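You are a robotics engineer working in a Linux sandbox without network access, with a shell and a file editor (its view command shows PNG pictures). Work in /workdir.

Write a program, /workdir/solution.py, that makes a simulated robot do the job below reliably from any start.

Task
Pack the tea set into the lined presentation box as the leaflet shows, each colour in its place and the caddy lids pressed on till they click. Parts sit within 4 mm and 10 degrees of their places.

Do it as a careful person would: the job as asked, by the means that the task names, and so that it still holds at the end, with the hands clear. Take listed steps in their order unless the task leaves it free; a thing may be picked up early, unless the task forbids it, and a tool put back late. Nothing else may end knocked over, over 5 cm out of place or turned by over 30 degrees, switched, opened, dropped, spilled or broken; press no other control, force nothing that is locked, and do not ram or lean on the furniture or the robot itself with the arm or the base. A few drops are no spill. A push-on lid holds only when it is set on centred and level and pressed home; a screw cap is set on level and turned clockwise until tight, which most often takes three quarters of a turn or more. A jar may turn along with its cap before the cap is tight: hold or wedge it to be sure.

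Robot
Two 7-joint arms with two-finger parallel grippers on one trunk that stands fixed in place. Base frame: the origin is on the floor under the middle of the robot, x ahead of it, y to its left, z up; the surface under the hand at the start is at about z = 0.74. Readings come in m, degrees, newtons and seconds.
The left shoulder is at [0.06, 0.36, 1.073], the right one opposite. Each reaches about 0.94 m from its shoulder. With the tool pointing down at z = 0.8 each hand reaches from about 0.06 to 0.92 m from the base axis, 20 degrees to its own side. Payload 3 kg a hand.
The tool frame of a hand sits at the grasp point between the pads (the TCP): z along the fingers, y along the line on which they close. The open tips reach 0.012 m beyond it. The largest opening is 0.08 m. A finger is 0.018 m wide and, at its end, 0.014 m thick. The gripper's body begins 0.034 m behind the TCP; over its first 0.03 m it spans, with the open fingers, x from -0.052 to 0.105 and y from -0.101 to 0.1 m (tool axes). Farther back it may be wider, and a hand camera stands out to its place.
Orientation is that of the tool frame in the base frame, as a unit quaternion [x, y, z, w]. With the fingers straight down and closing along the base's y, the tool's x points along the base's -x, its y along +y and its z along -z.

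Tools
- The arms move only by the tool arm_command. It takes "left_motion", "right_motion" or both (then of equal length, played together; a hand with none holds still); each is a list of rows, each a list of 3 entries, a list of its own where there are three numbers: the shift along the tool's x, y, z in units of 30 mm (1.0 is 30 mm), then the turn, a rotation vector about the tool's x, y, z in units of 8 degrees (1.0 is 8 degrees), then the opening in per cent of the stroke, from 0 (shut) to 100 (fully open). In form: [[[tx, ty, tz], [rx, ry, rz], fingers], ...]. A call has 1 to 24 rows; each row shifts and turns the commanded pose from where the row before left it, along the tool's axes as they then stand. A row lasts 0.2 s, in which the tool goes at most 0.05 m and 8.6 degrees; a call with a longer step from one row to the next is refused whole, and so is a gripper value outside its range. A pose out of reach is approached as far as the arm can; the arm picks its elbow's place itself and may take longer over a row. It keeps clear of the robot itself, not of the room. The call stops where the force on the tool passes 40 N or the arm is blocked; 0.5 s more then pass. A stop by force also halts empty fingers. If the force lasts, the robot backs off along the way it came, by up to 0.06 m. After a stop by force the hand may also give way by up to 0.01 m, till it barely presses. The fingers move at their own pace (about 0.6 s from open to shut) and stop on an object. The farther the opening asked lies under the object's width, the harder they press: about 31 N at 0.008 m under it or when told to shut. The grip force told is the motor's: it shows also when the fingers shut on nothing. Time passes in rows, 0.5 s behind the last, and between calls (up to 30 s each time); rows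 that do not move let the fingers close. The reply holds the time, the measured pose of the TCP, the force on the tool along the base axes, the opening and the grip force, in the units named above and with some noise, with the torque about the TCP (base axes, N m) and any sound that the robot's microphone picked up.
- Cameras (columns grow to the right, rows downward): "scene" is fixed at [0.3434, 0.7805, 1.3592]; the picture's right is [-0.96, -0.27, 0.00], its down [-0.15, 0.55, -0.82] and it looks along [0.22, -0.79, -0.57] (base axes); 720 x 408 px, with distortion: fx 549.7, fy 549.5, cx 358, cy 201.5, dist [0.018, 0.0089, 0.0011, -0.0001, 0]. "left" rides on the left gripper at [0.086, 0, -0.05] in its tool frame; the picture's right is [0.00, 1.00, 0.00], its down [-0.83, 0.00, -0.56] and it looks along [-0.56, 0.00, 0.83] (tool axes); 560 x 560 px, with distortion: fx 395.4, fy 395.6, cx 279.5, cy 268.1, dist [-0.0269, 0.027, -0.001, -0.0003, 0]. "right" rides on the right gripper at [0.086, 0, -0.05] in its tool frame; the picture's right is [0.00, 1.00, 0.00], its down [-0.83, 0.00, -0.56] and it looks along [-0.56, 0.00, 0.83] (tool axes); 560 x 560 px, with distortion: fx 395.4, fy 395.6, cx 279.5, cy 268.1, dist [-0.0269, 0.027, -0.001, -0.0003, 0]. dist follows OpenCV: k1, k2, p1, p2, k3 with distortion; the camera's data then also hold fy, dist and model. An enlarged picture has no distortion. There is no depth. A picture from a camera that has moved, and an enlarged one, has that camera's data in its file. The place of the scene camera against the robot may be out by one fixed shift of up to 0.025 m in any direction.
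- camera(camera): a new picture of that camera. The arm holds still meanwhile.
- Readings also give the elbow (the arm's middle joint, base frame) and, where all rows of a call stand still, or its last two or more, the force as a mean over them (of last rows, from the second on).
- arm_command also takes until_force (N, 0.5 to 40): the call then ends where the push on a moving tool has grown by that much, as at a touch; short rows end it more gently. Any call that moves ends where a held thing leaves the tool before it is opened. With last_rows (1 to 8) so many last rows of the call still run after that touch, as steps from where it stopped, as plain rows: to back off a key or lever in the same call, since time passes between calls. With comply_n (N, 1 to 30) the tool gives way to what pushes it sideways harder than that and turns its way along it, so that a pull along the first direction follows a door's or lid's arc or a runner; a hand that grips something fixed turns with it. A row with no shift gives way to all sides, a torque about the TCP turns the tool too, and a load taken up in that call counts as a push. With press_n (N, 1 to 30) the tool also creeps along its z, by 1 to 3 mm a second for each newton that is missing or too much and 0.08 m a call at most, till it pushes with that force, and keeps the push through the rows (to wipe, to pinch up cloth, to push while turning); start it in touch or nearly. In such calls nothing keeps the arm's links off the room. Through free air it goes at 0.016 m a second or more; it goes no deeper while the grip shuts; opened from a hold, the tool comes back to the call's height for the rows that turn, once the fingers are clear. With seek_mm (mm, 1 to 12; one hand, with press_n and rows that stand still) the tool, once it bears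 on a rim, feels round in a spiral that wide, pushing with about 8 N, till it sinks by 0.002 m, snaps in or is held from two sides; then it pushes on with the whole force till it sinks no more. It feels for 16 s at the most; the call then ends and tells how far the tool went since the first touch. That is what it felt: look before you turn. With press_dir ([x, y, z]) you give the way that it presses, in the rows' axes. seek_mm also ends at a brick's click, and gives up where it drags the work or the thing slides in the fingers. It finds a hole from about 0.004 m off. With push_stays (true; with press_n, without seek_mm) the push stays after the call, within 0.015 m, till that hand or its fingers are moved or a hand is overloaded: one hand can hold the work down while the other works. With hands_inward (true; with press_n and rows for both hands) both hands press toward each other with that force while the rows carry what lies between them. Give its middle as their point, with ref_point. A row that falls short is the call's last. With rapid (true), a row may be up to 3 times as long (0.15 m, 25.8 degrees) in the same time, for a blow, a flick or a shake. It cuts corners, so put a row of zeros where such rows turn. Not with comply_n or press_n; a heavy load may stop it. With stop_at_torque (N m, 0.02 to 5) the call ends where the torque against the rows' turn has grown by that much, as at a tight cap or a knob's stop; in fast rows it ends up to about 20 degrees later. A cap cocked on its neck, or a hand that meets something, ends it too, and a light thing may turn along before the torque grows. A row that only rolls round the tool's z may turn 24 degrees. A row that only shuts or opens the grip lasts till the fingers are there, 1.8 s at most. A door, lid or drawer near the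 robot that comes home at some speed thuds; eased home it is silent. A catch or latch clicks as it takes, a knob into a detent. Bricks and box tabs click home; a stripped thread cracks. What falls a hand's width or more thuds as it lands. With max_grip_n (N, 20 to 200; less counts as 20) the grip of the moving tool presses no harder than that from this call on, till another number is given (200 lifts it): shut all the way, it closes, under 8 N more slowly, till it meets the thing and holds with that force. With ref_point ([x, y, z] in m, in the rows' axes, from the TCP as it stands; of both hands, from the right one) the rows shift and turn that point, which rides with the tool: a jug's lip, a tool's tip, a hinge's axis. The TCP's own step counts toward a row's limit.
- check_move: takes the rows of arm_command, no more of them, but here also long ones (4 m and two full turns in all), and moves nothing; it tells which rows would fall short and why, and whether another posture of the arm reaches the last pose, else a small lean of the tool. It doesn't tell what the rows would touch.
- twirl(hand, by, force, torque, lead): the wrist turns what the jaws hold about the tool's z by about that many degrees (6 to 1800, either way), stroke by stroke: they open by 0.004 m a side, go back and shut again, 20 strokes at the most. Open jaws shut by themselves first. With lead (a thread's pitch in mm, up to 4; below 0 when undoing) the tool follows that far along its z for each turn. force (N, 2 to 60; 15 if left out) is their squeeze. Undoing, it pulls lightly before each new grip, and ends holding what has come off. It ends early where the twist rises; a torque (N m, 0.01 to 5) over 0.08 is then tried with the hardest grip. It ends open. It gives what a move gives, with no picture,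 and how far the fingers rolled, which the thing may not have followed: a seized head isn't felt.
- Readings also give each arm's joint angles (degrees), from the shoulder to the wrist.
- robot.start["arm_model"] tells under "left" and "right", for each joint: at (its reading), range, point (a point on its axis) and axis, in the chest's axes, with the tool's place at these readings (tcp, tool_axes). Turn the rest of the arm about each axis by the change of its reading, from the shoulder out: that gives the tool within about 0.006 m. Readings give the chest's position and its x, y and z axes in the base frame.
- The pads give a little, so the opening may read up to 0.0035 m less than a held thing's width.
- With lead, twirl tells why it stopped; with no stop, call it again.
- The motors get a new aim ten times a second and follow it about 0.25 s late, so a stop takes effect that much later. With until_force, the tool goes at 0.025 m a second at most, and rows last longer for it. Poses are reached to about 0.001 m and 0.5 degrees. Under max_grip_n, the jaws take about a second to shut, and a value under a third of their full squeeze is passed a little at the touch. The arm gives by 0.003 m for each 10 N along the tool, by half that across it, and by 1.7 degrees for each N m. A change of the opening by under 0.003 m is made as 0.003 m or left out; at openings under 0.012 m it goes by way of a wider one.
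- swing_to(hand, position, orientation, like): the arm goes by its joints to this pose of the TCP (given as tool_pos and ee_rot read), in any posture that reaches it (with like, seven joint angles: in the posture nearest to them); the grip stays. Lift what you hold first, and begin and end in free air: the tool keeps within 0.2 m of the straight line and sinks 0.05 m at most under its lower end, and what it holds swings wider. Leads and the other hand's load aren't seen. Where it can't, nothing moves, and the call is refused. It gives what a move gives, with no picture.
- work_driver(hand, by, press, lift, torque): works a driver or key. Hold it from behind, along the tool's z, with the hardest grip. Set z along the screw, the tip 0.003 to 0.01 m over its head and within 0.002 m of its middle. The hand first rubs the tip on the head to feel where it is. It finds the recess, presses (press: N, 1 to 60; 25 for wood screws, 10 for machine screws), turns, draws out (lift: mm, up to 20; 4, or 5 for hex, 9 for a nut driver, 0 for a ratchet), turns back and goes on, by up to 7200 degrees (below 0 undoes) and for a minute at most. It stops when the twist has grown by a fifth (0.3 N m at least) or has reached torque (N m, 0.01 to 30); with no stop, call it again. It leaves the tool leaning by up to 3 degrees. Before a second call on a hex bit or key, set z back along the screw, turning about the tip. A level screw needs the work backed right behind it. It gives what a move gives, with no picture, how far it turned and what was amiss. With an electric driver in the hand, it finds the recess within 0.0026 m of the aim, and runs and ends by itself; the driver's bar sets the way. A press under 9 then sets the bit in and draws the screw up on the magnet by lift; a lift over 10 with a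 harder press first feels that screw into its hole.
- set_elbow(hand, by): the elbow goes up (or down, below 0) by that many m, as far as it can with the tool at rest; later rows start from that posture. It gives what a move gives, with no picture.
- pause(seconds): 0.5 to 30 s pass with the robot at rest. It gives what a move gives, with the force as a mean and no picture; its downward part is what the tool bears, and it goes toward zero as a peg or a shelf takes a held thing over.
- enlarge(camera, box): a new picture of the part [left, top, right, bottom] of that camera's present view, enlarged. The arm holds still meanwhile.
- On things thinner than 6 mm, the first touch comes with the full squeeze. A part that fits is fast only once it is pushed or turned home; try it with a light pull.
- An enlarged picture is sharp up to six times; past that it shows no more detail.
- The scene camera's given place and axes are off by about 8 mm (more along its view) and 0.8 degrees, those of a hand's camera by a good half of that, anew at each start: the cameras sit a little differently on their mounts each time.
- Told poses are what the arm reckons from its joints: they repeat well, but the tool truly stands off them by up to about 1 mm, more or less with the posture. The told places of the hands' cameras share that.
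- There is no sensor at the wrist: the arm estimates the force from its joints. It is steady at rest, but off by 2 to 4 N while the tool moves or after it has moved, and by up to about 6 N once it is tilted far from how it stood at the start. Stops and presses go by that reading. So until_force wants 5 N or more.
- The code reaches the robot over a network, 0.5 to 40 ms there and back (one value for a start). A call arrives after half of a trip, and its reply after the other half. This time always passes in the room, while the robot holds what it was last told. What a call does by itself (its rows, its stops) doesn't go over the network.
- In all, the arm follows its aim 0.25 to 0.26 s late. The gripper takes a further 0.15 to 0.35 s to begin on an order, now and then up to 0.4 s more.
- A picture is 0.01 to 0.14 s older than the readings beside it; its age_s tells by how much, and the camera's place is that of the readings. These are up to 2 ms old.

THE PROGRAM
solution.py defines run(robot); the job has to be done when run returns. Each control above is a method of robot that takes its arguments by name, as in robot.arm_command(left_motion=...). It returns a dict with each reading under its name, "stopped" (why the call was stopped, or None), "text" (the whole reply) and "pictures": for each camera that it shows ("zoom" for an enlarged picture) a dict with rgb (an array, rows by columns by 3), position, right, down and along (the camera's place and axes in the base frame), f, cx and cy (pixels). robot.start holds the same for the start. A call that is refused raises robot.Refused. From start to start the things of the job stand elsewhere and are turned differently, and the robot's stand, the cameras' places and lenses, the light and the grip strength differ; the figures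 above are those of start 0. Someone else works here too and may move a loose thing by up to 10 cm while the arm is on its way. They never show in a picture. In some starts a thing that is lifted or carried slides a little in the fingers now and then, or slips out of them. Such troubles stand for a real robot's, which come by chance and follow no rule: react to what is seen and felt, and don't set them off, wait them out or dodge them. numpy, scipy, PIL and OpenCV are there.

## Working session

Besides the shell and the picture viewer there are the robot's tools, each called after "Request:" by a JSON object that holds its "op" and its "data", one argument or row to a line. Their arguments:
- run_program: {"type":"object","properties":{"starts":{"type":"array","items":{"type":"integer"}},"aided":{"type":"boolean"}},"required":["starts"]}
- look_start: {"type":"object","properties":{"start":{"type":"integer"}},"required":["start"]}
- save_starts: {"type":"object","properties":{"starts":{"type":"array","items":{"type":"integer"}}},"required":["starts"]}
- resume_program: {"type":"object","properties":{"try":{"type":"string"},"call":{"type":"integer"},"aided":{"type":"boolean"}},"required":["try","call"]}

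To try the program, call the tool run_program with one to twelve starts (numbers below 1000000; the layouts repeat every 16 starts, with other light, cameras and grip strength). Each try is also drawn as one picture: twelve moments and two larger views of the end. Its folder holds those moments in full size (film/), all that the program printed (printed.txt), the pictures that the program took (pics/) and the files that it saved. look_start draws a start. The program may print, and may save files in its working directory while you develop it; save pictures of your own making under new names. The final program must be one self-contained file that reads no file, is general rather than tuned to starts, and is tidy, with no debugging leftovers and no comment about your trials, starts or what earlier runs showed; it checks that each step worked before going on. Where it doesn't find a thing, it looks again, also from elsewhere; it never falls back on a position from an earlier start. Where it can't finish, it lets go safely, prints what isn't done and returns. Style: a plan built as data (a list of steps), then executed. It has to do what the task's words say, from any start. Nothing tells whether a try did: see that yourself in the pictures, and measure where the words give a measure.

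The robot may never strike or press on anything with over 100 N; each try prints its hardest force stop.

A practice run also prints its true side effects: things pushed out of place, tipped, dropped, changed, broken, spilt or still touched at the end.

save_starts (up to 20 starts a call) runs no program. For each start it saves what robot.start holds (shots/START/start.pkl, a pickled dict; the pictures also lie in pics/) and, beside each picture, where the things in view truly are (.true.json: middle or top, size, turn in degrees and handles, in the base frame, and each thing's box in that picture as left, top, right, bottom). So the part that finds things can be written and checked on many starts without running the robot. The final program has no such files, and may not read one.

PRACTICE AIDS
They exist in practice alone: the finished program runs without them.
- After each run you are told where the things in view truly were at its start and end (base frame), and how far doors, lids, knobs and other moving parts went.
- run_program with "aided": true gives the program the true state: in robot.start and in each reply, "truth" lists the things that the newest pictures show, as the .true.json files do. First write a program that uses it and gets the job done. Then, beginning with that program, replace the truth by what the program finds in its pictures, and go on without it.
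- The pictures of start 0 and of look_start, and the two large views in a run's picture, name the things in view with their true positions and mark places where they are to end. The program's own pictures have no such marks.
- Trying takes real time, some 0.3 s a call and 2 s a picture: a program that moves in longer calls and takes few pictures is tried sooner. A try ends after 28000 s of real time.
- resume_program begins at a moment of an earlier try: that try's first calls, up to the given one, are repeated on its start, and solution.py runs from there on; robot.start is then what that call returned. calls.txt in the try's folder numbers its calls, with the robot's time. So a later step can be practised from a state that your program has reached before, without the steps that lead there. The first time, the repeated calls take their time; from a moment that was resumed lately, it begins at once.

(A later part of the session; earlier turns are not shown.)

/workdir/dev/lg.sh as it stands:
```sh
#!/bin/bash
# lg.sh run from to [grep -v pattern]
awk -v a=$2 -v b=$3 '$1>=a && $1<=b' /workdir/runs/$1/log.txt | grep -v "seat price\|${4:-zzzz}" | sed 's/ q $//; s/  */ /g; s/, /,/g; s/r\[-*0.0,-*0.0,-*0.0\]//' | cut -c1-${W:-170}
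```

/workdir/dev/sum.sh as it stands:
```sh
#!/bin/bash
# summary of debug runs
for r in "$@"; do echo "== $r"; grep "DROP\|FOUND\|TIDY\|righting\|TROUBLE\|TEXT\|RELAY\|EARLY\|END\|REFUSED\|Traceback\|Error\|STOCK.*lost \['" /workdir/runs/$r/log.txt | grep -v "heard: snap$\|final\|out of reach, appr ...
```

```bash
cd /workdir; cat src/70_job.py
```

```text
# ---------------------------------------------------------------------------
# The job
# ---------------------------------------------------------------------------

# Each hand's views of the table: (x, y toward its own side, distance, yaw, elevation)
SURVEY = [(0.58, 0.48, 0.42, 0, 72), (0.45, 0.24, 0.42, 0, 80), (0.78, 0.27, 0.45, 0, 62),
          (0.76, 0.03, 0.46, -25, 60), (0.50, 0.00, 0.40, -70, 75), (0.80, 0.02, 0.40, -185, 88),
          (0.82, 0.32, 0.40, -170, 88), (0.74, 0.50, 0.40, -150, 88), (0.60, 0.50, 0.40, -75, 70)]
# Views of one place: (yaw, elevation)
GLANCES = [(0, 75), (-75, 75), (-165, 85), (0, 58), (40, 65), (-40, 62), (-120, 80), (-25, 48), (25, 48)]
# Shifts at which to try a part that catches on the rim of its seat, in mm: (ahead, aside) as the hand sees it
PECKS = [(0, 0), (2.4, 0), (-2.4, 0), (0, 1.8), (0, -1.8), (4.8, 0), (-4.8, 0), (2, 2), (-2, 2), (-2, -2), (2, -2)]

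POISE = 28 * MM         # a held part and its seat are looked at this far above where the two first touch
CLICK_N = 28
TRIES = 7


class Job:
    def __init__(self, robot):
        self.hands = [Hand(robot, "left"), Hand(robot, "right")]
        self.scene = Scene()
        self.planner = Planner(self.scene, self.hands)
        self.setbacks = dict.fromkeys(PLAN, 0)

    # -- getting about and looking

    def go(self, hand, tool):
        hand.raise_elbow()
        hand.follow(self.planner.room().route(hand.arm, hand.tool, tool, hand.boxes(), bool(hand.load)))

    def park(self, hand):
        if not hand.near(hand.home, 0.02, 10):
            self.go(hand, hand.home)
        if hand.wound_up():
            hand.unwind()

    def travel(self, hand, tool):
        """Take one hand somewhere, with the other out of its way."""
        self.park(self.planner.other(hand))
        if hand.wound_up():
            self.park(hand)
        self.go(hand, tool)

    def view_from(self, hand, tool):
        self.travel(hand, tool)
        view = hand.look()
        if hand.load:
            view.blank(apply(hand.tool, corners(hand.boxes()[-1], 4 * MM)))
        return view

    def survey(self, shift=0.0):
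        views = []
        for hand in self.hands:
            hand.opening = FULL_OPENING
            views += [self.view_from(hand, hand.viewpoint([x + shift, y * hand.arm.side, self.scene.table], *angle))
                      for x, y, *angle in SURVEY]
        return views

    def glance(self, place, count, hand=None, distance=0.33):
        """A few views of one place, from different sides."""
        hand = hand or min(self.hands, key=lambda hand: np.linalg.norm(hand.arm.shoulder - place))
        hand.opening = hand.opening if hand.load else FULL_OPENING
        tools = np.array([hand.viewpoint(place, distance, *angle) for angle in GLANCES])
        price = hand.arm.strain(tools) + 9 * (self.planner.room().body_gap(hand.arm, tools, 0.03) < 0.02)
        return [self.view_from(hand, tool) for tool in tools[price < 3][:count]]

    def take_stock(self):
        for shift in (0.0, -0.04, 0.02):
            try:
                return self.scene.take_stock(self.survey(shift))
            except Trouble as trouble:
                print(f"{trouble}; looking again")
        raise Trouble("the table could not be made out")

    def searches(self, part):
        """Views in which to look for a part, and their area: round where it last was, then all over the table."""
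        if part.pose is not None:
            yield self.glance(part.middle, 3), (part.middle[:2] - 0.22, part.middle[:2] + 0.22)
        yield self.survey(-0.02), WORK_AREA

    def find(self, step):
        """Look for a lost part, and make sure of it from close by."""
        part = self.scene[step.part]
        for views, area in self.searches(part):
            self.scene.review(views)
            for guess in guesses(self.scene, part, views, area):
                spot = apply(guess, part.shape.height / 2 * UP)
                close = self.glance(spot, 4, distance=0.22)
                match = pin_down(self.scene, part, close if len(close) > 2 else close + views, spot, [guess])
                if match.score > 0.7 and merit(match) > 30:
                    self.scene.settle(part, match, close)
                    if self.ready(step) and alike(part.pose, self.scene.seat(step), 4 * MM, 180) and not part.fallen:
                        part.base = self.scene[step.base] if self.scene.sits_right(step, close) else None
                    return
        raise Trouble(f"the {part.name} was not found")

    # -- taking a part up

    def approach(self, pick):
        """Look at the part from just off its grasp and choose the grasp again, till the choice stands."""
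        part = self.scene[pick.step.part]
        for second_look in (False, True, True):
            hand, hand.opening, before = pick.hand, pick.opening, part.pose
            if not self.scene.remeasure(part, [self.view_from(hand, raised(pick.tool, HOVER, pick.way))]):
                raise Trouble(f"the {part.name} is not where it was")
            if part.fallen or (second_look or part.kind is COASTER) and alike(part.pose, before, 1.5 * MM, 2):
                return pick._replace(tool=part.pose @ inverse(before) @ pick.tool)
            again = self.planner.direct(pick.step) if pick.direct else self.planner.relay(pick.step)
            if not again or again.price > pick.price + REGRIP_PRICE:
                break
            pick = again
            if pick.hand is hand and hand.near(raised(pick.tool, HOVER), 15 * MM, 12):
                return pick
        raise Trouble(f"the {part.name} needs another grasp")

    def take(self, pick):
        hand, part = pick.hand, self.scene[pick.step.part]
        if abs(pick.opening - hand.opening) > MM:
            hand.grip(pick.opening)
        if not hand.close_on(pick):
            self.planner.failed.append(pick.tool)
            part.lost = True
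            raise Trouble(f"the {part.name} could not be gripped")
        hand.take_on(part, pick)
        hand.lift(0.03)

    def hand_over(self, giver, pick):
        """Pass the held part to the other hand, whose pick is given in the giver's frame."""
        taker, part = pick.hand, giver.load.part
        tool = meeting(giver.arm, taker.arm, pick.tool, MEETING)[1]
        pick, taker.opening = pick._replace(tool=tool @ pick.tool, way=-(tool @ pick.tool)[:3, 2]), pick.opening
        self.park(taker)
        for hand, pose in ((giver, tool), (taker, backed(pick.tool, HOVER))):
            self.go(hand, pose_of(hand.wing(pose)))
            hand.meets = True
            hand.follow([hand.arm.stance(pose)])
        if not taker.close_on(pick):
            raise Trouble(f"the {part.name} could not be passed to the other hand")
        giver.load = None
        taker.take_on(part, pick)
        giver.grip(giver.width + GIVING_PLAY)
        giver.draw_back()
        taker.draw_back()

    def right(self, hand):
        """Stand up a fallen part that the hand holds; it goes from hand to hand till one of them can."""
        step, part = hand.load[:2]
        for _ in range(2):
            self.sight_load(hand)
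            move = self.planner.righting(step, hand, *hand.load[2:], self.planner.ideal(step))
            if not isinstance(move, Pick):
                break
            self.hand_over(hand, move)
            hand = move.hand
        if part.kind is COASTER:
            return self.pack(hand)
        self.set_aside(hand)
        part.lost = True

    # -- setting it down

    def let_go(self, hand, opening, pose):
        part, hand.load = hand.load.part, None
        part.held = False
        self.scene.move(part, pose)
        hand.grip(opening)
        hand.lift(HOVER)

    def sight_load(self, hand):
        """Measure how the hand holds its part. Gives the picture without the part, or None if it wasn't made out."""
        view, part = hand.look(), hand.load.part
        hold = self.scene.measure_held(part, view, hand.load.hold)
        if hold is None:
            return None
        hand.load = hand.load._replace(hold=hold)
        view.blank(apply(hand.tool @ hold, part.shape.skin * 1.04))
        return view

    def set_aside(self, hand):
        """Stand the held part on a free spot of the table, or else back where it came from."""
        if not hand.load.grasps.rough:
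            self.sight_load(hand)
        step, _, grasps, hold = hand.load
        for tries_left in (3, 2, 1, 0):
            put = tries_left and self.planner.rest(step, hand, grasps, hold, self.planner.ideal(step))
            put = put or self.planner.lay(step, hand, grasps, hold)
            tool = put.pose @ inverse(hold)
            self.travel(hand, raised(tool, 0.05))
            if not hand.lower(raised(tool, 14 * MM), 5 * MM) or not tries_left:
                hand.lower(raised(tool, -5 * MM), 2.5 * MM)
                return self.let_go(hand, put.opening, put.pose)
            self.scene.taken = np.vstack([self.scene.taken, put.pose[:2, 3]])
            hand.lift(0.04)

    def sight_base(self, hand, view):
        """Measure what the held part goes into. Tells whether the view showed it where it had been."""
        base = self.scene[hand.load.step.base]
        if base is self.scene.box:
            return self.scene.measure_box([view])
        match = self.scene.measure(base, [view], standing(base.kind, 3 * MM) + [RISE])
        if match.score > 0.5:
            self.scene.move(base, match.pose)
        return match.score > 0.5

    def seek_base(self, hand):
        """Look from farther off for the box, and for the vessel in it that is to take the held part."""
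        views = self.glance(self.scene.box.place, 2, hand)
        self.scene.review(views)
        if hand.load.step.base in STEP_OF:
            self.confirm(STEP_OF[hand.load.step.base], views)

    def insert(self, hand, put, again):
        """Lower the held part into its seat; after a miss, try round that as well. Tells whether it went in."""
        step, seat = hand.load.step, put.pose @ inverse(hand.load.hold)
        aside = unit(seat[:3, 1] * [1, 1, 0])
        deep = max(put.drop + 2.5 * MM, (0.6 if again or step.click else 0.3) * step.entry * MM)
        for peck in PECKS if again else PECKS[:1]:
            tool = frame(np.eye(3), np.dot(peck, [np.cross(aside, UP), aside]) * MM) @ seat
            over = raised(tool, (step.entry + 6) * MM)
            if any(peck):
                hand.lift(over[2, 3] + 3 * MM - hand.tool[2, 3])
            if hand.lower(over, 5 * MM):
                break
            hand.lower(raised(tool, put.drop or -2.5 * MM), 2 * MM)
            if hand.tool[2, 3] - seat[2, 3] < deep:
                return True
        return False

    def pack(self, hand):
        step, part, grasps, _ = hand.load
        misses, sought = 0, False

        def poise():
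            put = self.planner.seat(step, hand, grasps, hand.load.hold)
            return put, put and raised(put.pose, step.entry * MM + POISE) @ inverse(hand.load.hold)

        for _ in range(5):
            put, above = poise()
            if not put or misses == 3:
                break
            self.travel(hand, above)
            view = self.sight_load(hand)
            if not view:
                break
            if not self.sight_base(hand, view) and not sought:
                sought = True
                self.seek_base(hand)
            put, above = poise()
            if put and hand.near(above, 8 * MM, 5):
                hand.heard = ""
                if self.insert(hand, put, again=misses > 0):
                    self.let_go(hand, put.opening, put.pose)
                    part.base, part.clicked = self.scene[step.base], hand.clicked()
                    self.confirm(step, [hand.look()])
                    return self.press(step) if step.click else None
                misses += 1
                hand.lift(above[2, 3] - hand.tool[2, 3])
        raise Trouble(f"the {part.name} did not go in")

    def confirm(self, step, views):
        """Make sure that a packed part sits at its seat, with more views if these leave a doubt."""
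        part = self.scene[step.part]
        self.scene.measure_box(views)
        if self.scene.sits_right(step, views):
            return
        views = self.glance(part.place + part.shape.height / 2 * UP, 3, distance=0.19)
        self.scene.measure_box(views)
        if self.scene.sits_right(step, views) is False:
            part.base = None
            self.scene.remeasure(part, views)
            raise Trouble(f"the {part.name} does not sit right")

    def press(self, step):
        """Press a lid that sits on its caddy with the shut fingers, till it clicks."""
        lid, push = self.scene[step.part], self.planner.push(step)
        if not push:
            raise Trouble(f"there is no way to press the {lid.name}")
        hand, hand.opening, hand.heard = push.hand, 0, ""
        self.travel(hand, raised(push.tool, 0.03))
        hand.lower(raised(push.tool, 4 * MM), 5 * MM)
        hand.slide([raised(push.tool, -CLICK_N * 0.65 * MM)], MM, CLICK_N)
        hand.lift(HOVER)
        lid.clicked = lid.clicked or hand.clicked()
        self.confirm(step, [hand.look()])
        if not lid.clicked:
            raise Trouble(f"the {lid.name} did not click")

    # -- working through the plan

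    def free(self, hand, at_once):
        """Raise a hand clear of the things, and rid it of its load: at once where it is, or else on a free spot."""
        hand.draw_back()
        if hand.load and hand.holding() and at_once:
            hand.lower(raised(hand.tool, self.scene.table - hand.tool[2, 3]), 5 * MM)
            self.let_go(hand, hand.width + 8 * MM, hand.tool @ hand.load.hold)
        if hand.load and not hand.holding():
            part, pose, hand.load = hand.load.part, hand.tool @ hand.load.hold, None
            part.pose, part.lost, part.held = level(*pose[:2, 3], self.scene.table), True, False
        if hand.tool[2, 3] < self.scene.table + 0.1:
            hand.lift(self.scene.table + 0.12 - hand.tool[2, 3])
        if hand.load:
            self.set_aside(hand)

    def attempt(self, task, *arguments):
        """Do a task, and tell whether that went well. After a setback both hands are made free again."""
        def recover(at_once):
            for hand in sorted(self.hands, key=lambda hand: bool(hand.load)):
                self.free(hand, at_once)

        actions = [(task, arguments)] + [(recover, [at_once]) for at_once in (False, False, True, True)]
        for number, (action, values) in enumerate(actions):
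            try:
                action(*values)
                return number == 0
            except Trouble as trouble:
                print(trouble)
        return False

    def done(self, step):
        part = self.scene[step.part]
        return part.base is not None and (part.clicked or not step.click)

    def ready(self, step):
        return step.base == "box" or self.scene[step.base].base is not None

    def due(self, stage):
        """The steps of a stage that are not done, can be done, and have not been given up."""
        return [step for step in PLAN if step.stage == stage and not self.done(step) and self.ready(step)
                and self.setbacks[step] < TRIES]

    def carry_out(self, pick):
        pick = self.approach(pick)
        self.take(pick)
        if pick.direct:
            self.pack(pick.hand)
        elif pick.hand.load.part.fallen:
            self.right(pick.hand)
        else:
            self.set_aside(pick.hand)

    def try_pick(self, pick, step):
        went_well = self.attempt(self.carry_out, pick)
        self.setbacks[step] += 0.5 * (not pick.direct) if went_well else 1

    def work(self, stage):
        """Pack the parts of one stage, after fetching those of later stages that it would shut in."""
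        while (pick := self.planner.early(stage)) and self.setbacks[pick.step] < 2:
            self.try_pick(pick, pick.step)
        while steps := self.due(stage):
            loose = [step for step in PLAN if not self.scene[step.part].base and self.setbacks[step] < TRIES]
            if step := next((step for step in loose if self.scene[step.part].lost), None):
                self.setbacks[step] += 0.25 if self.attempt(self.find, step) else TRIES / 3
            elif pick := self.planner.tidy(loose, steps):
                self.try_pick(pick, pick.step)
            elif step := next((step for step in steps if self.scene[step.part].base), None):
                self.setbacks[step] += 2 * (not self.attempt(self.press, step))
            elif pick := self.planner.choose(steps):
                self.try_pick(pick, pick.step if pick.step in steps else steps[0])
            else:
                print(f"there is no way to take the {steps[0].part}")
                self.setbacks[steps[0]] += TRIES / 2
                self.scene[steps[0].part].lost = True

    def inspect(self):
        """Look the box over; a part that does not sit right is due again."""
        views = self.glance(self.scene.box.place, 3)
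        self.scene.review(views)
        covered = [part.base for part in self.scene.parts.values()]
        for step in PLAN:
            if self.scene[step.part].base and self.scene[step.part] not in covered:
                self.attempt(self.confirm, step, views)

    def execute(self):
        stages = sorted({step.stage for step in PLAN})
        self.take_stock()
        for _ in range(4):
            for stage in stages:
                self.work(stage)
            self.inspect()
            if not any(map(self.due, stages)):
                break

    def withdraw(self):
        for hand in self.hands:
            hand.opening = FULL_OPENING
            self.park(hand)


def run(robot):
    job = Job(robot)
    job.attempt(job.execute)
    job.attempt(job.withdraw)
    left = [step.part for step in PLAN if not job.done(step)]
    print("Not done: " + ", ".join(left) if left else "The tea set is packed.")
```

View /workdir/dev/a.png

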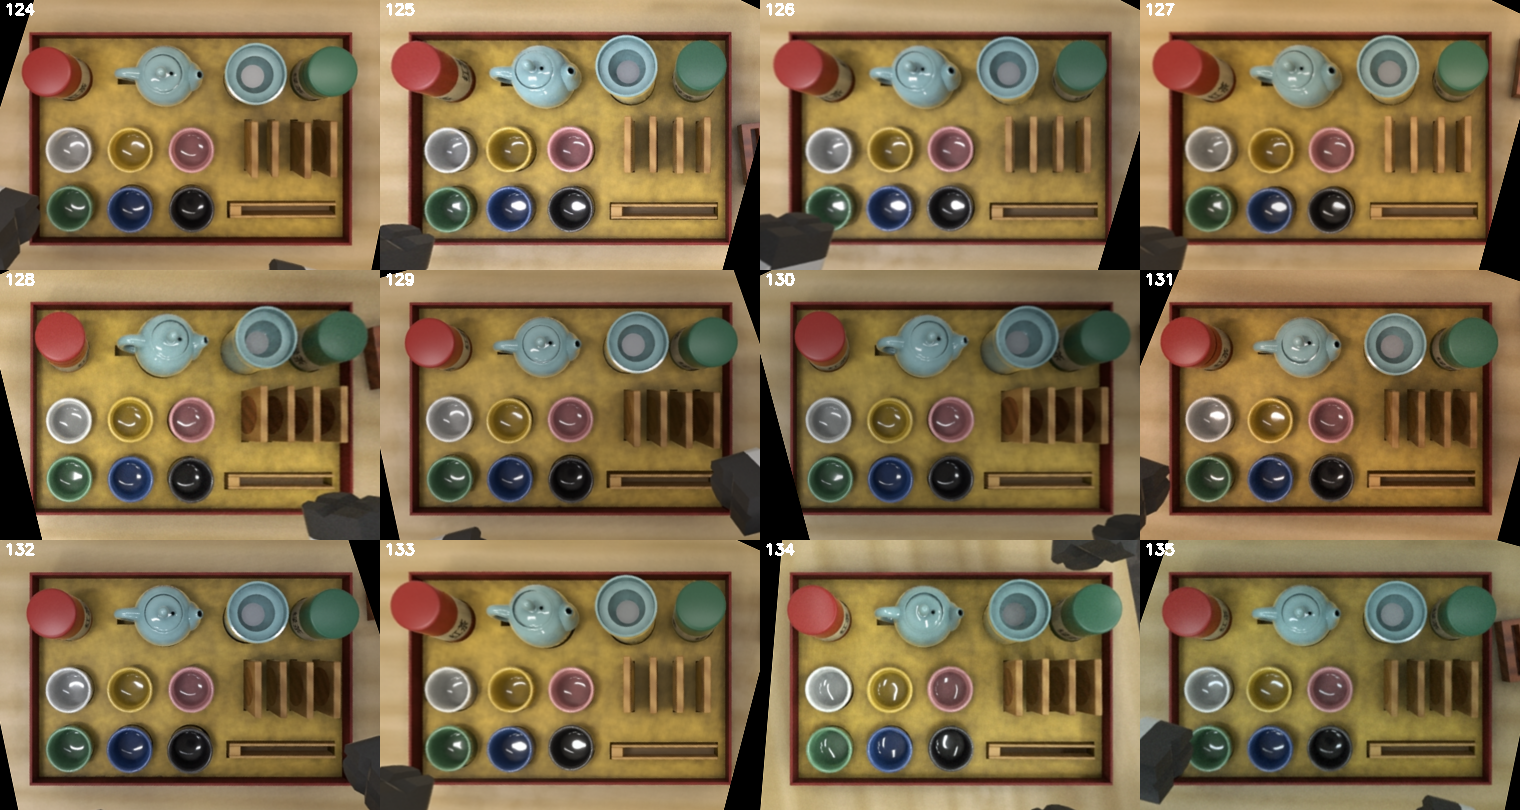

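```bash
cd /workdir; dev/sum.sh 036_start126 036_start129 036_start132; cat src/60_hand.py
```

```text
== 036_start126
 299  597.2 == CHOOSE scoop right RELAY price 15.2 [0.789, -0.23, 0.763] [99.0, -0.0, -16.0] open 28.0 rough 3.1s
 304  611.2    TEXT stopped in row 1 (right hand): the force on the tool passed its limit at 40 N (the readings are from after the stop); the commanded pose is now the me
 333  672.6 END real 827 cpu 79
== 036_start129
  63  128.3 !! TROUBLE the teapot did not go in
 164  326.5   TEXT unwind left [-17.6, -38.8, -1.3, 153.3, -0.6, 65.5, -17.9]
 344  668.9 END real 761 cpu 56
== 036_start132
  38   49.7 == EARLY strainer right RELAY price 8.7 [0.839, -0.009, 0.764] [180.0, -27.0, 0.0] open 74.0  0.4s
  51  101.7 == CHOOSE pitcher left RELAY price 7.0 [0.845, 0.097, 0.781] [-16.0, 14.0, -0.0] open 68.0  0.6s
 107  213.5 == CHOOSE pot lid left RELAY price 14.3 [0.94, 0.351, 0.77] [-188.0, -38.0, 0.0] open 26.5  0.2s
 138  276.7 == CHOOSE red caddy right RELAY price 4.5 [0.7, -0.244, 0.782] [-0.0, -0.0, 0.0] open 64.0  0.1s
 188  380.1 !! TROUBLE the red lid could not be gripped
 197  397.5 STOCK 0s table 0.74 lost ['red lid'] box [0.6795, 0.0499, 0.7403]
 206  414.7 == FOUND red lid [0.4897, -0.2641, 0.7485] lean 0
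 384  752.2 !! TROUBLE the scoop did not go in
 416  816.9 END real 935 cpu 69
# ---------------------------------------------------------------------------
# A hand: its moves, its grip and its camera
# ---------------------------------------------------------------------------

FULL_OPENING = WIDEST * MM
CAMERA_PLACE, CAMERA_SQUINT = np.array([86, 0, -50]) * MM, 34.2
TOUCH_N = 7

# grasps: the family of grasps that holds the part;  hold: the part's pose in the tool's frame
Load = namedtuple("Load", "step part grasps hold")


def grips(grasps, width):
    """Whether shut fingers that stand this wide hold their part."""
    return max(MM, grasps.width - 5 * MM) < width < grasps.width + (12 if grasps.rough else 4) * MM


class Hand:
    def __init__(self, robot, name):
        self.robot, self.name, self.eye, self.load = robot, name, Eye(), None
        self.arm = Arm(np.add(robot.start["chest position"], robot.start["arm_model"][name]["point"][0]))
        self.home = pose_of(np.array([0.38, 0.47 * self.arm.side, 1.08, 0, 0, 0]))
        self.opening, self.heard, self.meets = FULL_OPENING, "", False
        self.read(robot.start)

    def read(self, reply):
        self.tool = frame(Rotation.from_quat(reply[self.name + "_ee_rot"]).as_matrix(), reply[self.name + "_tool_pos"])
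        self.width, self.elbow = reply[self.name + "_grip_width"], np.array(reply[self.name + "_elbow"])
        self.joints = reply[self.name + "_joint angles"]
        self.heard += reply.get("heard") or ""

    def near(self, tool, distance, angle):
        return alike(self.tool, tool, distance, angle)

    def effort(self, tools, stay=0.4):
        """A small price for going to each pose, so that of equal choices the nearest one wins."""
        change = self.arm.stance(tools) - self.arm.stance(self.tool)
        way, turn = np.linalg.norm(change[..., :2], axis=-1), np.linalg.norm(change[..., 3:], axis=-1)
        return way + turn / 500 + stay * ((way > 0.01) | (turn > 4))

    def holding(self):
        return grips(self.load.grasps, self.width)

    def clicked(self):
        return "snap" in self.heard or "click" in self.heard

    def boxes(self):
        """The fingers and their load, in the tool's frame."""
        if not self.load:
            return finger_boxes(max(self.width, self.opening))
        return np.vstack([finger_boxes(self.width), [bounds(apply(self.load.hold, self.load.part.shape.skin))]])

    def raise_elbow(self):
        """Bring the elbow back up if it has swung out to one side."""
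        wrist, elbow = self.arm.posture(self.tool)[0], self.elbow - self.arm.shoulder
        side = unit(np.cross(UP, wrist))
        if abs(elbow @ side) > 0.5 * elbow @ np.cross(unit(wrist), side):
            with contextlib.suppress(self.robot.Refused):
                self.read(self.robot.set_elbow(hand=self.name, by=0.3))

    def wound_up(self):
        """Whether an arm with an empty hand has come to hold its shoulder joints half a turn round."""
        return not self.load and abs(self.joints[2]) > 100

    def unwind(self):
        with contextlib.suppress(self.robot.Refused):
            self.read(self.robot.swing_to(hand=self.name, position=self.tool[:3, 3].tolist(),
                                          orientation=Rotation.from_matrix(self.tool[:3, :3]).as_quat().tolist(),
                                          like=self.robot.start[self.name + "_joint angles"]))

    def play(self, poses, **options):
        """Go through these poses, a row each, while they are in reach. Tells whether the arm was stopped on the way."""
        steps = inverse(np.vstack([[self.tool], poses[:-1]])) @ poses
        turns = np.degrees(Rotation.from_matrix(steps[:, :3, :3]).as_rotvec())
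        fingers = 0.0 if self.load else float(min(100, 100 * self.opening / FULL_OPENING))
        rows = [[(step[:3, 3] / 0.03).tolist(), (turn / 8).tolist(), fingers] for step, turn in zip(steps, turns)]
        for first in range(0, len(rows), 24):
            try:
                reply = self.robot.arm_command(**{self.name + "_motion": rows[first:first + 24]}, **options)
            except self.robot.Refused as refusal:
                raise Trouble(f"a move was refused: {refusal}") from refusal
            self.read(reply)
            if self.load and not self.holding():
                raise Trouble(f"the {self.load.part.name} slipped out of the fingers")
            if reply["stopped"] or not self.near(poses[:first + 24][-1], 12 * MM, 5):
                break
        return bool(reply["stopped"])

    def follow(self, stances, stride=0.045):
        """Go through free air by way of these stances, with a short rest at each, and make sure of the arrival."""
        goal = pose_of(stances[-1])
        for _ in range(3):
            way = [self.arm.stance(self.tool)]
            for stance in stances:
                if np.abs((stance - way[-1]) / [MM, MM, MM, 1, 1, 1]).max() > 1:
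                    way += [*between(way[-1], stance, stride, 7.2), stance]
            if self.play(pose_of(np.array(way[1:] + way[-1:]))):
                raise Trouble("the hand met something on its way")
            if self.near(goal, 3 * MM, 1.5):
                return
            if not self.near(goal, 0.05, 20):
                break
            stances = stances[-1:]
        raise Trouble("the hand did not get to where it was sent")

    def lift(self, height, stride=0.012):
        self.follow([self.arm.stance(raised(self.tool, height))], stride)

    def slide(self, poses, stride, force=TOUCH_N):
        """Go gently through these poses till something is felt. Tells whether something was."""
        stances = self.arm.stance(np.array([self.tool, *poses]))
        way = np.vstack([between(a, b, stride, 2) for a, b in zip(stances, stances[1:])])
        return self.play(pose_of(way), until_force=force)

    def lower(self, tool, stride, force=TOUCH_N, way=UP):
        """Get right above a pose, or off it another way, and go to it. Tells whether something was felt."""
        return self.slide([raised(tool, max(0, (self.tool - tool)[:3, 3] @ way - MM), way), tool], stride, force)

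    def close_on(self, pick):
        """Go the last of the way to a grasp and shut the fingers. Tells whether they hold the part."""
        felt = (self.lower(raised(pick.tool, 26 * MM, pick.way), 5 * MM, way=pick.way)
                or self.lower(pick.tool, 3 * MM, way=pick.way))
        if felt and (self.tool - pick.tool)[:3, 3] @ pick.way > 2 * MM:
            return False
        self.grip(0)
        if grips(pick.grasps, self.width):
            return True
        self.grip(pick.opening)
        return False

    def take_on(self, part, pick):
        """Note the load of fingers that have just shut; they centre it, but may have stopped a little off their aim."""
        miss = (inverse(self.tool) @ pick.tool)[:3, 3] * [1, 0, 1]
        self.load, part.held = Load(pick.step, part, pick.grasps, frame(np.eye(3), miss) @ pick.hold), True

    def wing(self, tool):
        """The stance on the hand's own side, with the fingers down, from which it swings in to meet the other."""
        x, _, z, yaw = self.arm.stance(tool)[:4]
        return np.array([x, 0.26 * self.arm.side, z + 0.03, yaw, 0, 0])

    def draw_back(self):
        """Leave the meeting with the other hand."""
        if self.meets:
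            self.follow([self.arm.stance(backed(self.tool, HOVER))], 0.015)
            self.follow([self.wing(self.tool)])
            self.meets = False

    def grip(self, opening):
        self.opening = opening
        self.play(self.tool[None])

    def look(self):
        """A picture, taken once the arm has come to rest."""
        picture = self.robot.camera(camera=self.name)["pictures"][self.name]
        return View(picture, self.eye, self.tool, self.width)

    def viewpoint(self, target, distance, yaw, elevation):
        """The tool pose from which the camera looks down at a target; the yaw counts toward the arm's own side."""
        rotation = attitude([yaw * self.arm.side, 90 - elevation - CAMERA_SQUINT, 0])
        along = turn_matrix([0, -CAMERA_SQUINT, 0])[:, 2]
        return frame(rotation, target - rotation @ (CAMERA_PLACE + distance * along))
```

```bash
cd /workdir; W=260 dev/lg.sh 036_start126 285 320; echo; W=220 dev/lg.sh 036_start129 50 80; echo; W=220 dev/lg.sh 036_start132 372 400
```

```text
 285 571.5 r move n8 z 130.9 err [-0.6,-0.2,0.4] 0.2deg w 56.3 F [1.0,0.9,-4.0]
 286 571.5 fit BOX pic [286] score 0.99 seen 0.23 d[0.3,0.4,-0.1] r[0.0,0.0,-0.3]
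 286 571.5 fit COASTER pic [286] score 0.90 seen 1.00 d[-0.2,0.6,0.0] r[0.0,-0.6,-0.3]
 286 571.5 fit COASTER pic [286] score 0.90 seen 1.00 d[-0.2,0.5,-2.0] r[-0.2,0.2,-0.1]
 286 571.5 fit COASTER pic [286] score 0.89 seen 1.00 d[-0.1,0.3,-5.6] r[-0.4,0.3,-0.0]
 286 571.5 fit COASTER pic [286] score 0.65 seen 1.00 d[0.6,0.7,-4.1] r[-1.4,3.7,0.2]
 286 571.5 fit COASTER pic [286] score 0.34 seen 1.00 d[0.7,0.2,0.1] r[2.4,4.0,1.6]
 286 571.5 fit COASTER pic [286] score 0.43 seen 1.00 d[0.6,-0.6,0.1] r[-5.9,4.4,-2.1]
 286 571.5 == CHOOSE coaster 4 right direct price 2.3 [0.735,-0.329,0.797] [178.0,-0.0,0.0] open 17.0 2.6s
 287 577.8 r move n14 z 126.4 err [0.9,0.7,-0.6] 0.3deg w 17.4 F [-1.6,0.4,-3.9] q [-13.0,38.0,18.0,97.0,-15.0,47.0,-167.0]
 288 577.8 fit COASTER pic [288] score 0.92 seen 1.00 d[0.2,0.8,0.0] r[0.0,0.0,0.4]
 288 577.8 final coaster 4 right direct price 2.3 [0.734,-0.329,0.797] [178.0,-0.0,0.0] open 17.0 0.1s
 289 580.4 r feel n10 z 83.5 err [0.2,-0.5,0.5] 0.2deg w 17.4 F [0.4,-1.6,-0.7]
 290 582.9 r feel n10 z 56.8 err [0.1,0.2,-0.2] 0.3deg w 17.4 F [-0.9,1.7,-0.3]
 291 583.9 r move n1 z 56.8 err [0.0,0.1,0.0] 0.0deg w 6.4 F [-0.8,1.8,-0.2]
 292 585.4 r move n5 z 87.1 err [0.0,-0.1,0.3] 0.0deg w 6.4 F [-0.1,1.4,-4.4]
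 293 588.6 r move n13 z 103.6 err [-0.0,0.1,-0.1] 0.5deg w 6.4 F [-1.4,1.0,-1.4] q [-4.0,29.0,22.0,118.0,-17.0,36.0,-152.0]
 294 588.6 fit COASTER pic [294] score 0.85 seen 0.65 held d[0.4,0.1,-0.0] r[0.0,0.1,0.1]
 294 588.6 fit held of 8 d[-0.1,-0.4,0.0] r[-0.1,0.0,-0.1]
 294 588.6 fit BOX pic [294] score 0.94 seen 0.13 d[0.1,-0.4,-0.1] 
 295 590.6 r feel n6 z 81.8 err [-0.0,-0.1,0.2] 0.3deg w 6.4 F [-1.3,-0.1,-1.1]
 296 593.8 r feel n12 STOP z 62.1 err [0.2,-0.1,3.0] 0.2deg w 6.4 F [-0.7,0.2,-1.8]
 297 595.1 r move n1 z 62.0 err [0.0,0.0,-0.1] 0.0deg w 8.7 F [-0.8,0.2,-2.4]
 298 597.2 r move n8 z 132.0 err [-0.1,0.3,-0.0] 0.0deg w 8.7 F [-2.0,1.6,-2.9]
 299 597.2 fit BOX pic [299] score 0.98 seen 0.17 d[-0.1,0.0,-0.3] 
 299 597.2 fit COASTER pic [299] score 0.81 seen 1.00 d[0.0,0.2,0.0] r[0.0,-0.6,0.4]
 299 597.2 fit COASTER pic [299] score 0.88 seen 1.00 d[-0.1,-0.3,-1.8] r[0.6,-0.4,0.2]
 299 597.2 fit COASTER pic [299] score 0.86 seen 1.00 d[-0.2,-0.3,-2.1] r[2.1,-0.2,0.0]
 299 597.2 fit COASTER pic [299] score 0.72 seen 1.00 d[0.0,0.6,1.1] r[0.2,-0.3,0.1]
 299 597.2 fit COASTER pic [299] score 0.75 seen 1.00 d[0.2,0.1,-1.6] r[1.3,-0.6,0.2]
 299 597.2 fit COASTER pic [299] score 0.83 seen 1.00 d[0.2,1.8,3.7] r[-3.4,-0.5,0.1]
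 299 597.2 == CHOOSE scoop right RELAY price 15.2 [0.789,-0.23,0.763] [99.0,-0.0,-16.0] open 28.0 rough 3.1s
 300 604.1 r move n14 z 93.0 err [0.3,-0.0,-0.3] 0.3deg w 27.8 F [-0.3,1.4,-3.0] q [8.0,45.0,2.0,93.0,-3.0,26.0,-88.0]
 301 604.1 fit SCOOP pic [301] score 0.89 seen 0.88 d[-0.8,0.1,0.0] r[0.0,0.0,0.2]
 301 604.1 final scoop right RELAY price 14.5 [0.789,-0.23,0.763] [100.0,-0.0,-16.0] open 28.0 rough 1.2s
 302 607.8 r feel n10 z 48.2 err [0.0,0.4,-1.1] 0.3deg w 27.8 F [0.1,1.1,-1.8]
 303 610.2 r feel n9 z 24.1 err [-0.3,-0.1,0.8] 0.4deg w 27.8 F [0.7,2.4,-1.1]
 304 611.2 TEXT stopped in row 1 (right hand): the force on the tool passed its limit at 40 N (the readings are from after the stop); the commanded pose is now the measured one
 304 611.2 r move n1 STOP z 25.9 err [0.0,-0.1,1.8] 0.0deg w 15.4 F [-0.8,-0.3,-1.4]
 305 612.8 r move n5 z 55.4 err [-0.3,0.1,-0.5] 0.0deg w 15.4 F [-0.1,-1.5,-3.0]
 305 612.8 >> set_aside
 307 619.6 r move n28 z 75.0 err [0.1,0.4,-0.8] 0.3deg w 15.4 F [-2.3,0.5,-2.8] q [51.0,30.0,-44.0,130.0,18.0,43.0,44.0]
 308 621.7 r feel n8 z 40.3 err [0.5,0.2,0.5] 0.3deg w 15.4 F [0.8,-0.6,-3.8]
 309 624.1 r feel n9 STOP z 26.0 err [-0.4,-0.1,5.2] 0.3deg w 15.4 F [-1.1,0.6,-2.8]
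 310 625.2 r move n1 z 26.0 err [0.0,0.1,0.0] 0.0deg w 28.4 F [-1.0,0.5,-3.4]
 311 627.4 r move n8 z 95.5 err [-0.5,-0.5,-0.5] 0.0deg w 28.4 F [-0.2,0.0,-4.6]
 311 627.4 == CHOOSE scoop right direct price 2.1 [0.555,-0.345,0.763] [-50.0,-0.0,0.0] open 30.0 0.1s
 312 629.0 r move n5 z 93.4 err [0.6,-0.1,0.4] 0.2deg w 28.4 F [1.2,0.4,-1.2]
 313 629.0 fit SCOOP pic [313] score 0.91 seen 1.00 d[0.1,5.9,0.0] 
 313 629.0 final scoop right direct price 1.7 [0.55,-0.349,0.763] [-50.0,-0.0,0.0] open 30.0 0.1s
 314 631.9 r feel n11 z 48.8 err [-0.2,0.7,-0.2] 0.2deg w 28.4 F [1.2,-0.5,-1.5]
 315 634.5 r feel n10 z 22.7 err [-0.2,-0.4,-0.3] 0.5deg w 28.4 F [0.8,-1.1,-2.6]
 316 635.6 r move n1 z 22.6 err [0.0,-0.1,-0.1] 0.0deg w 15.1 F [0.7,-1.2,-2.7]
 317 637.1 r move n5 z 52.4 err [-0.1,0.1,-0.2] 0.0deg w 15.1 F [0.6,0.9,-0.6]
 319 643.9 r move n28 z 74.9 err [0.3,-0.8,0.6] 0.5deg w 15.1 F [-0.5,0.7,-3.0] q [38.0,25.0,-13.0,129.0,12.0,27.0,-77.0]
 320 643.9 fit SCOOP pic [320] score 0.80 seen 0.72 held d[-0.0,-0.3,-0.4] r[-0.0,0.4,0.2]
 320 643.9 fit held of 8 d[0.1,0.3,0.4] r[-0.0,-0.4,-0.2]
 320 643.9 fit BOX pic [320] score 0.98 seen 0.05 d[-0.3,0.7,0.1] r[0.0,0.0,-0.1]

 50 100.6 l move n1 z 50.3 err [-1.0,-0.2,-0.2] 0.0deg w 62.5 F [0.4,1.5,0.2]
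 51 102.8 l move n8 z 120.5 err [0.0,0.3,0.2] 0.0deg w 62.5 F [0.9,1.4,-0.8]
 52 102.8 fit BOX pic [52] score 0.99 seen 0.22 d[-0.0,-0.1,0.3] 
 52 102.8 fit PITCHER pic [52] score 0.94 seen 1.00 d[-0.8,0.2,0.0] r[0.0,0.0,-0.3]
 52 102.8 == CHOOSE teapot left direct price 5.7 [0.895,0.344,0.77] [-177.0,-14.0,0.0] open 79.2 0.1s
 54 110.7 l move n33 z 101.3 err [-1.3,-0.1,1.0] 0.3deg w 79.5 F [-1.9,1.6,0.7] q [-16.0,71.0,36.0,51.0,-43.0,53.0,-160.0]
 55 110.7 fit TEAPOT pic [55] score 0.83 seen 1.00 d[0.9,0.5,0.0] r[0.0,0.0,-0.6]
 55 110.7 final teapot left direct price 4.4 [0.894,0.344,0.77] [-177.0,-14.0,-0.0] open 79.2 0.2s
 56 113.4 l feel n10 z 57.2 err [-0.2,0.4,0.9] 0.1deg w 79.5 F [-0.1,0.3,-1.2]
 57 115.9 l feel n10 z 30.8 err [0.1,-0.2,0.5] 0.0deg w 79.5 F [0.4,1.4,0.8]
 58 117.6 l move n1 z 29.8 err [-0.3,-0.2,-1.0] 0.2deg w 60.7 F [0.1,0.5,-0.3]
 59 119.1 l move n5 z 60.1 err [-0.5,0.4,0.3] 0.1deg w 60.7 F [-0.7,0.3,-1.6]
 60 120.6 TEXT left hand out of reach,approached as far as the arm can: row 1
 62 128.3 l move n32 z 82.2 err [0.9,-0.5,0.1] 0.3deg w 60.7 F [0.3,2.3,-1.1] q [18.0,72.0,16.0,39.0,-19.0,84.0,-13.0]
 63 128.3 fit TEAPOT pic [63] score 0.77 seen 0.63 held d[2.1,-0.6,-0.5] r[0.2,-0.2,-1.0]
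 63 128.3 fit held of 8 d[-0.7,-1.7,1.0] r[0.2,-0.2,1.0]
 63 128.3 fit BOX pic [63] score 0.99 seen 0.12 d[0.3,0.3,0.3] 
 63 128.3 seat None
 63 128.3 seat None
 63 128.3 !! TROUBLE the teapot did not go in
 64 130.3 l move n6 z 119.9 err [0.5,-0.4,-0.1] 0.0deg w 60.7 F [0.1,0.9,-0.2]
 64 130.3 >> set_aside
 65 130.3 fit TEAPOT pic [65] score 0.76 seen 0.63 held d[0.3,0.1,-0.1] r[-0.1,-0.0,0.5]
 65 130.3 fit held of 8 d[-0.2,-0.1,0.1] r[0.0,-0.0,-0.5]
 66 134.1 l move n13 z 79.8 err [-0.6,0.9,1.2] 0.2deg w 60.7 F [-0.2,1.4,-1.3] q [11.0,23.0,35.0,133.0,-32.0,44.0,-11.0]
 67 136.4 l feel n9 z 42.3 err [0.5,-0.0,-0.3] 0.3deg w 60.7 F [-1.4,1.0,1.1]
 68 138.5 l feel n9 STOP z 29.8 err [-0.5,0.5,6.2] 0.3deg w 60.7 F [-1.1,0.2,1.1]
 69 139.5 l move n1 z 29.8 err [0.0,0.1,0.0] 0.0deg w 75.7 F [-1.2,0.3,1.5]
 70 141.6 l move n8 z 99.4 err [-0.1,-0.4,-0.4] 0.0deg w 75.7 F [-0.5,1.0,-0.2]
 70 141.6 == CHOOSE teapot left direct price 1.0 [0.39,0.03,0.768] [-82.0,-0.0,0.0] open 79.2 0.0s
 71 143.2 l move n5 z 99.1 err [0.1,0.2,0.6] 0.6deg w 79.8 F [-0.3,0.2,-1.0]
 72 143.2 fit TEAPOT pic [72] score 0.78 seen 1.00 d[1.1,-0.6,0.0] r[0.0,0.0,-0.4]
 72 143.2 final teapot left direct price 0.5 [0.389,0.03,0.768] [-82.0,-0.0,0.0] open 79.2 0.1s
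 73 145.8 l feel n10 z 54.8 err [0.2,-0.4,0.3] 0.2deg w 79.8 F [0.4,1.3,0.4]
 74 148.3 l feel n10 z 28.4 err [-0.2,0.6,-0.1] 0.3deg w 79.8 F [-0.5,0.4,-0.9]
 75 150.0 l move n1 z 28.5 err [0.0,0.0,0.1] 0.2deg w 60.7 F [-0.4,0.4,-0.9]
 76 151.5 l move n5 z 58.0 err [-0.2,0.2,-0.5] 0.2deg w 60.7 F [-0.3,2.2,-1.9]
 77 155.3 l move n16 z 79.7 err [-0.1,-0.4,-1.1] 0.3deg w 60.7 F [-0.8,1.0,-0.7] q [9.0,57.0,20.0,71.0,-21.0,56.0,-11.0]
 78 155.3 fit TEAPOT pic [78] score 0.81 seen 0.47 held d[0.3,-0.5,-1.3] r[0.0,-0.1,-0.2]
 78 155.3 fit held of 8 d[0.2,-0.5,1.3] r[0.1,-0.1,0.2]
 78 155.3 fit BOX pic [78] score 0.97 seen 0.11 d[-0.4,-0.1,0.5] 
 79 157.3 l feel n6 z 58.2 err [-0.2,-0.3,0.5] 0.2deg w 60.7 F [-0.3,1.8,-1.0]
 80 160.5 l feel n13 z 38.4 err [0.5,0.4,3.2] 0.4deg w 60.7 F [-1.8,1.4,3.4]

 372 729.8 r move n12 z 105.1 err [0.4,-0.1,0.8] 0.4deg w 6.5 F [-0.6,0.3,-1.1] q [26.0,38.0,-2.0,99.0,2.0,44.0,22.0]
 373 729.8 fit COASTER pic [373] score 0.85 seen 0.63 held d[0.2,0.1,-0.0] r[0.0,-0.5,-0.0]
 373 729.8 fit held of 8 d[0.1,-0.2,0.0] r[-0.5,0.0,0.0]
 373 729.8 fit BOX pic [373] score 0.97 seen 0.13 d[-0.3,-0.2,0.4] 
 374 731.7 r feel n6 z 82.3 err [-0.1,-0.0,-0.2] 0.3deg w 6.5 F [-0.3,0.4,0.0]
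 375 734.9 r feel n12 STOP z 62.4 err [-0.1,-0.3,2.4] 0.6deg w 6.5 F [-1.8,1.6,1.9]
 376 736.1 r move n1 z 62.4 err [0.0,0.0,0.0] 0.0deg w 8.8 F [-1.8,1.6,1.7]
 377 738.2 r move n8 z 132.4 err [-0.1,0.1,-0.0] 0.0deg w 8.8 F [0.8,-0.2,-0.6]
 378 738.2 fit BOX pic [378] score 0.97 seen 0.15 d[0.3,-0.0,0.3] 
 378 738.2 fit COASTER pic [378] score 0.89 seen 1.00 d[-0.2,0.1,0.0] r[0.0,0.1,-0.2]
 378 738.2 fit COASTER pic [378] score 0.93 seen 1.00 d[-0.3,0.3,-1.8] r[-0.4,0.1,-0.3]
 378 738.2 fit COASTER pic [378] score 0.83 seen 1.00 d[-0.2,-0.3,0.8] r[-0.8,-0.1,-0.4]
 378 738.2 fit COASTER pic [378] score 0.86 seen 1.00 d[-0.1,-0.2,-1.0] r[-4.7,-0.2,-0.1]
 378 738.2 fit COASTER pic [378] score 0.86 seen 1.00 d[-0.1,-0.2,0.6] r[2.5,-0.2,-0.5]
 378 738.2 fit COASTER pic [378] score 0.84 seen 1.00 d[-0.0,0.2,2.6] r[8.3,-0.4,-0.1]
 378 738.2 == CHOOSE scoop right direct price 9.2 [0.851,-0.19,0.768] [86.0,14.0,-0.0] open 30.0 1.0s
 379 743.2 r move n15 z 97.2 err [0.1,0.2,-0.6] 0.2deg w 29.9 F [0.8,0.4,0.3] q [1.0,70.0,19.0,45.0,-4.0,64.0,-78.0]
 380 743.2 fit SCOOP pic [380] score 0.92 seen 1.00 d[-0.4,0.3,0.0] r[0.0,0.0,0.1]
 380 743.2 final scoop right direct price 9.9 [0.852,-0.19,0.765] [86.0,21.0,-0.0] open 30.0 0.8s
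 381 747.1 r feel n13 z 52.2 err [-0.0,0.6,0.8] 0.2deg w 29.9 F [0.9,0.3,1.2]
 382 749.6 r feel n10 z 24.7 err [0.1,-0.1,-0.7] 0.2deg w 29.9 F [0.0,-0.4,0.4]
 383 750.7 r move n1 z 24.6 err [0.0,0.0,-0.1] 0.0deg w 15.1 F [0.1,-0.4,0.4]
 384 752.2 r move n5 z 55.2 err [0.2,-0.1,0.6] 0.0deg w 15.1 F [0.3,0.6,0.6]
 384 752.2 seat None
 384 752.2 !! TROUBLE the scoop did not go in
 385 754.3 r move n8 z 119.6 err [0.2,0.0,-0.4] 0.0deg w 15.1 F [1.2,0.8,-2.6]
 385 754.3 >> set_aside
 386 754.3 fit SCOOP pic [386] score 0.90 seen 0.51 held d[-0.3,0.2,-0.3] r[0.1,-0.0,0.2]
 386 754.3 fit held of 8 d[-0.2,-0.1,0.4] r[-0.0,0.0,-0.2]
 388 761.4 r move n27 z 75.8 err [1.2,1.2,1.6] 0.4deg w 15.1 F [1.4,-1.0,2.0] q [8.0,48.0,44.0,100.0,-34.0,70.0,-163.0]
 389 763.7 r feel n9 z 37.7 err [-0.5,-0.2,-0.5] 0.3deg w 15.1 F [0.4,0.1,0.8]
 390 766.0 r feel n8 STOP z 24.8 err [0.2,0.0,5.6] 0.4deg w 15.1 F [1.3,-1.6,1.4]
 391 766.9 r move n1 z 24.7 err [0.0,0.0,-0.1] 0.0deg w 28.3 F [1.1,-1.5,0.8]
 392 769.0 r move n8 z 94.9 err [-0.2,-0.7,0.2] 0.0deg w 28.3 F [1.2,-1.0,-0.3]
 392 769.0 == CHOOSE scoop right direct price 2.2 [0.435,0.015,0.763] [230.0,-0.0,0.0] open 30.0 0.1s
 393 770.3 TEXT right hand out of reach,approached as far as the arm can: row 1
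 394 771.8 r move n5 z 93.3 err [0.1,0.4,0.3] 0.3deg w 31.1 F [-0.4,2.6,0.1]
 395 771.8 fit SCOOP pic [395] score 0.90 seen 1.00 d[0.4,-0.4,0.0] r[0.0,0.0,0.3]
 395 771.8 final scoop right direct price 1.7 [0.436,0.015,0.763] [230.0,-0.0,0.0] open 30.0 0.1s
 396 774.4 r feel n10 z 48.8 err [0.1,0.1,-0.2] 0.3deg w 31.1 F [1.0,0.0,-0.1]
 397 776.9 r feel n10 z 22.9 err [0.6,-0.3,-0.1] 0.3deg w 31.1 F [-0.7,0.7,0.3]
 398 778.0 r move n1 z 23.0 err [0.1,0.0,0.1] 0.0deg w 15.3 F [-0.7,0.9,0.3]
 399 779.5 r move n5 z 52.2 err [-0.5,0.0,-0.8] 0.2deg w 15.3 F [0.2,0.4,-0.6]
```

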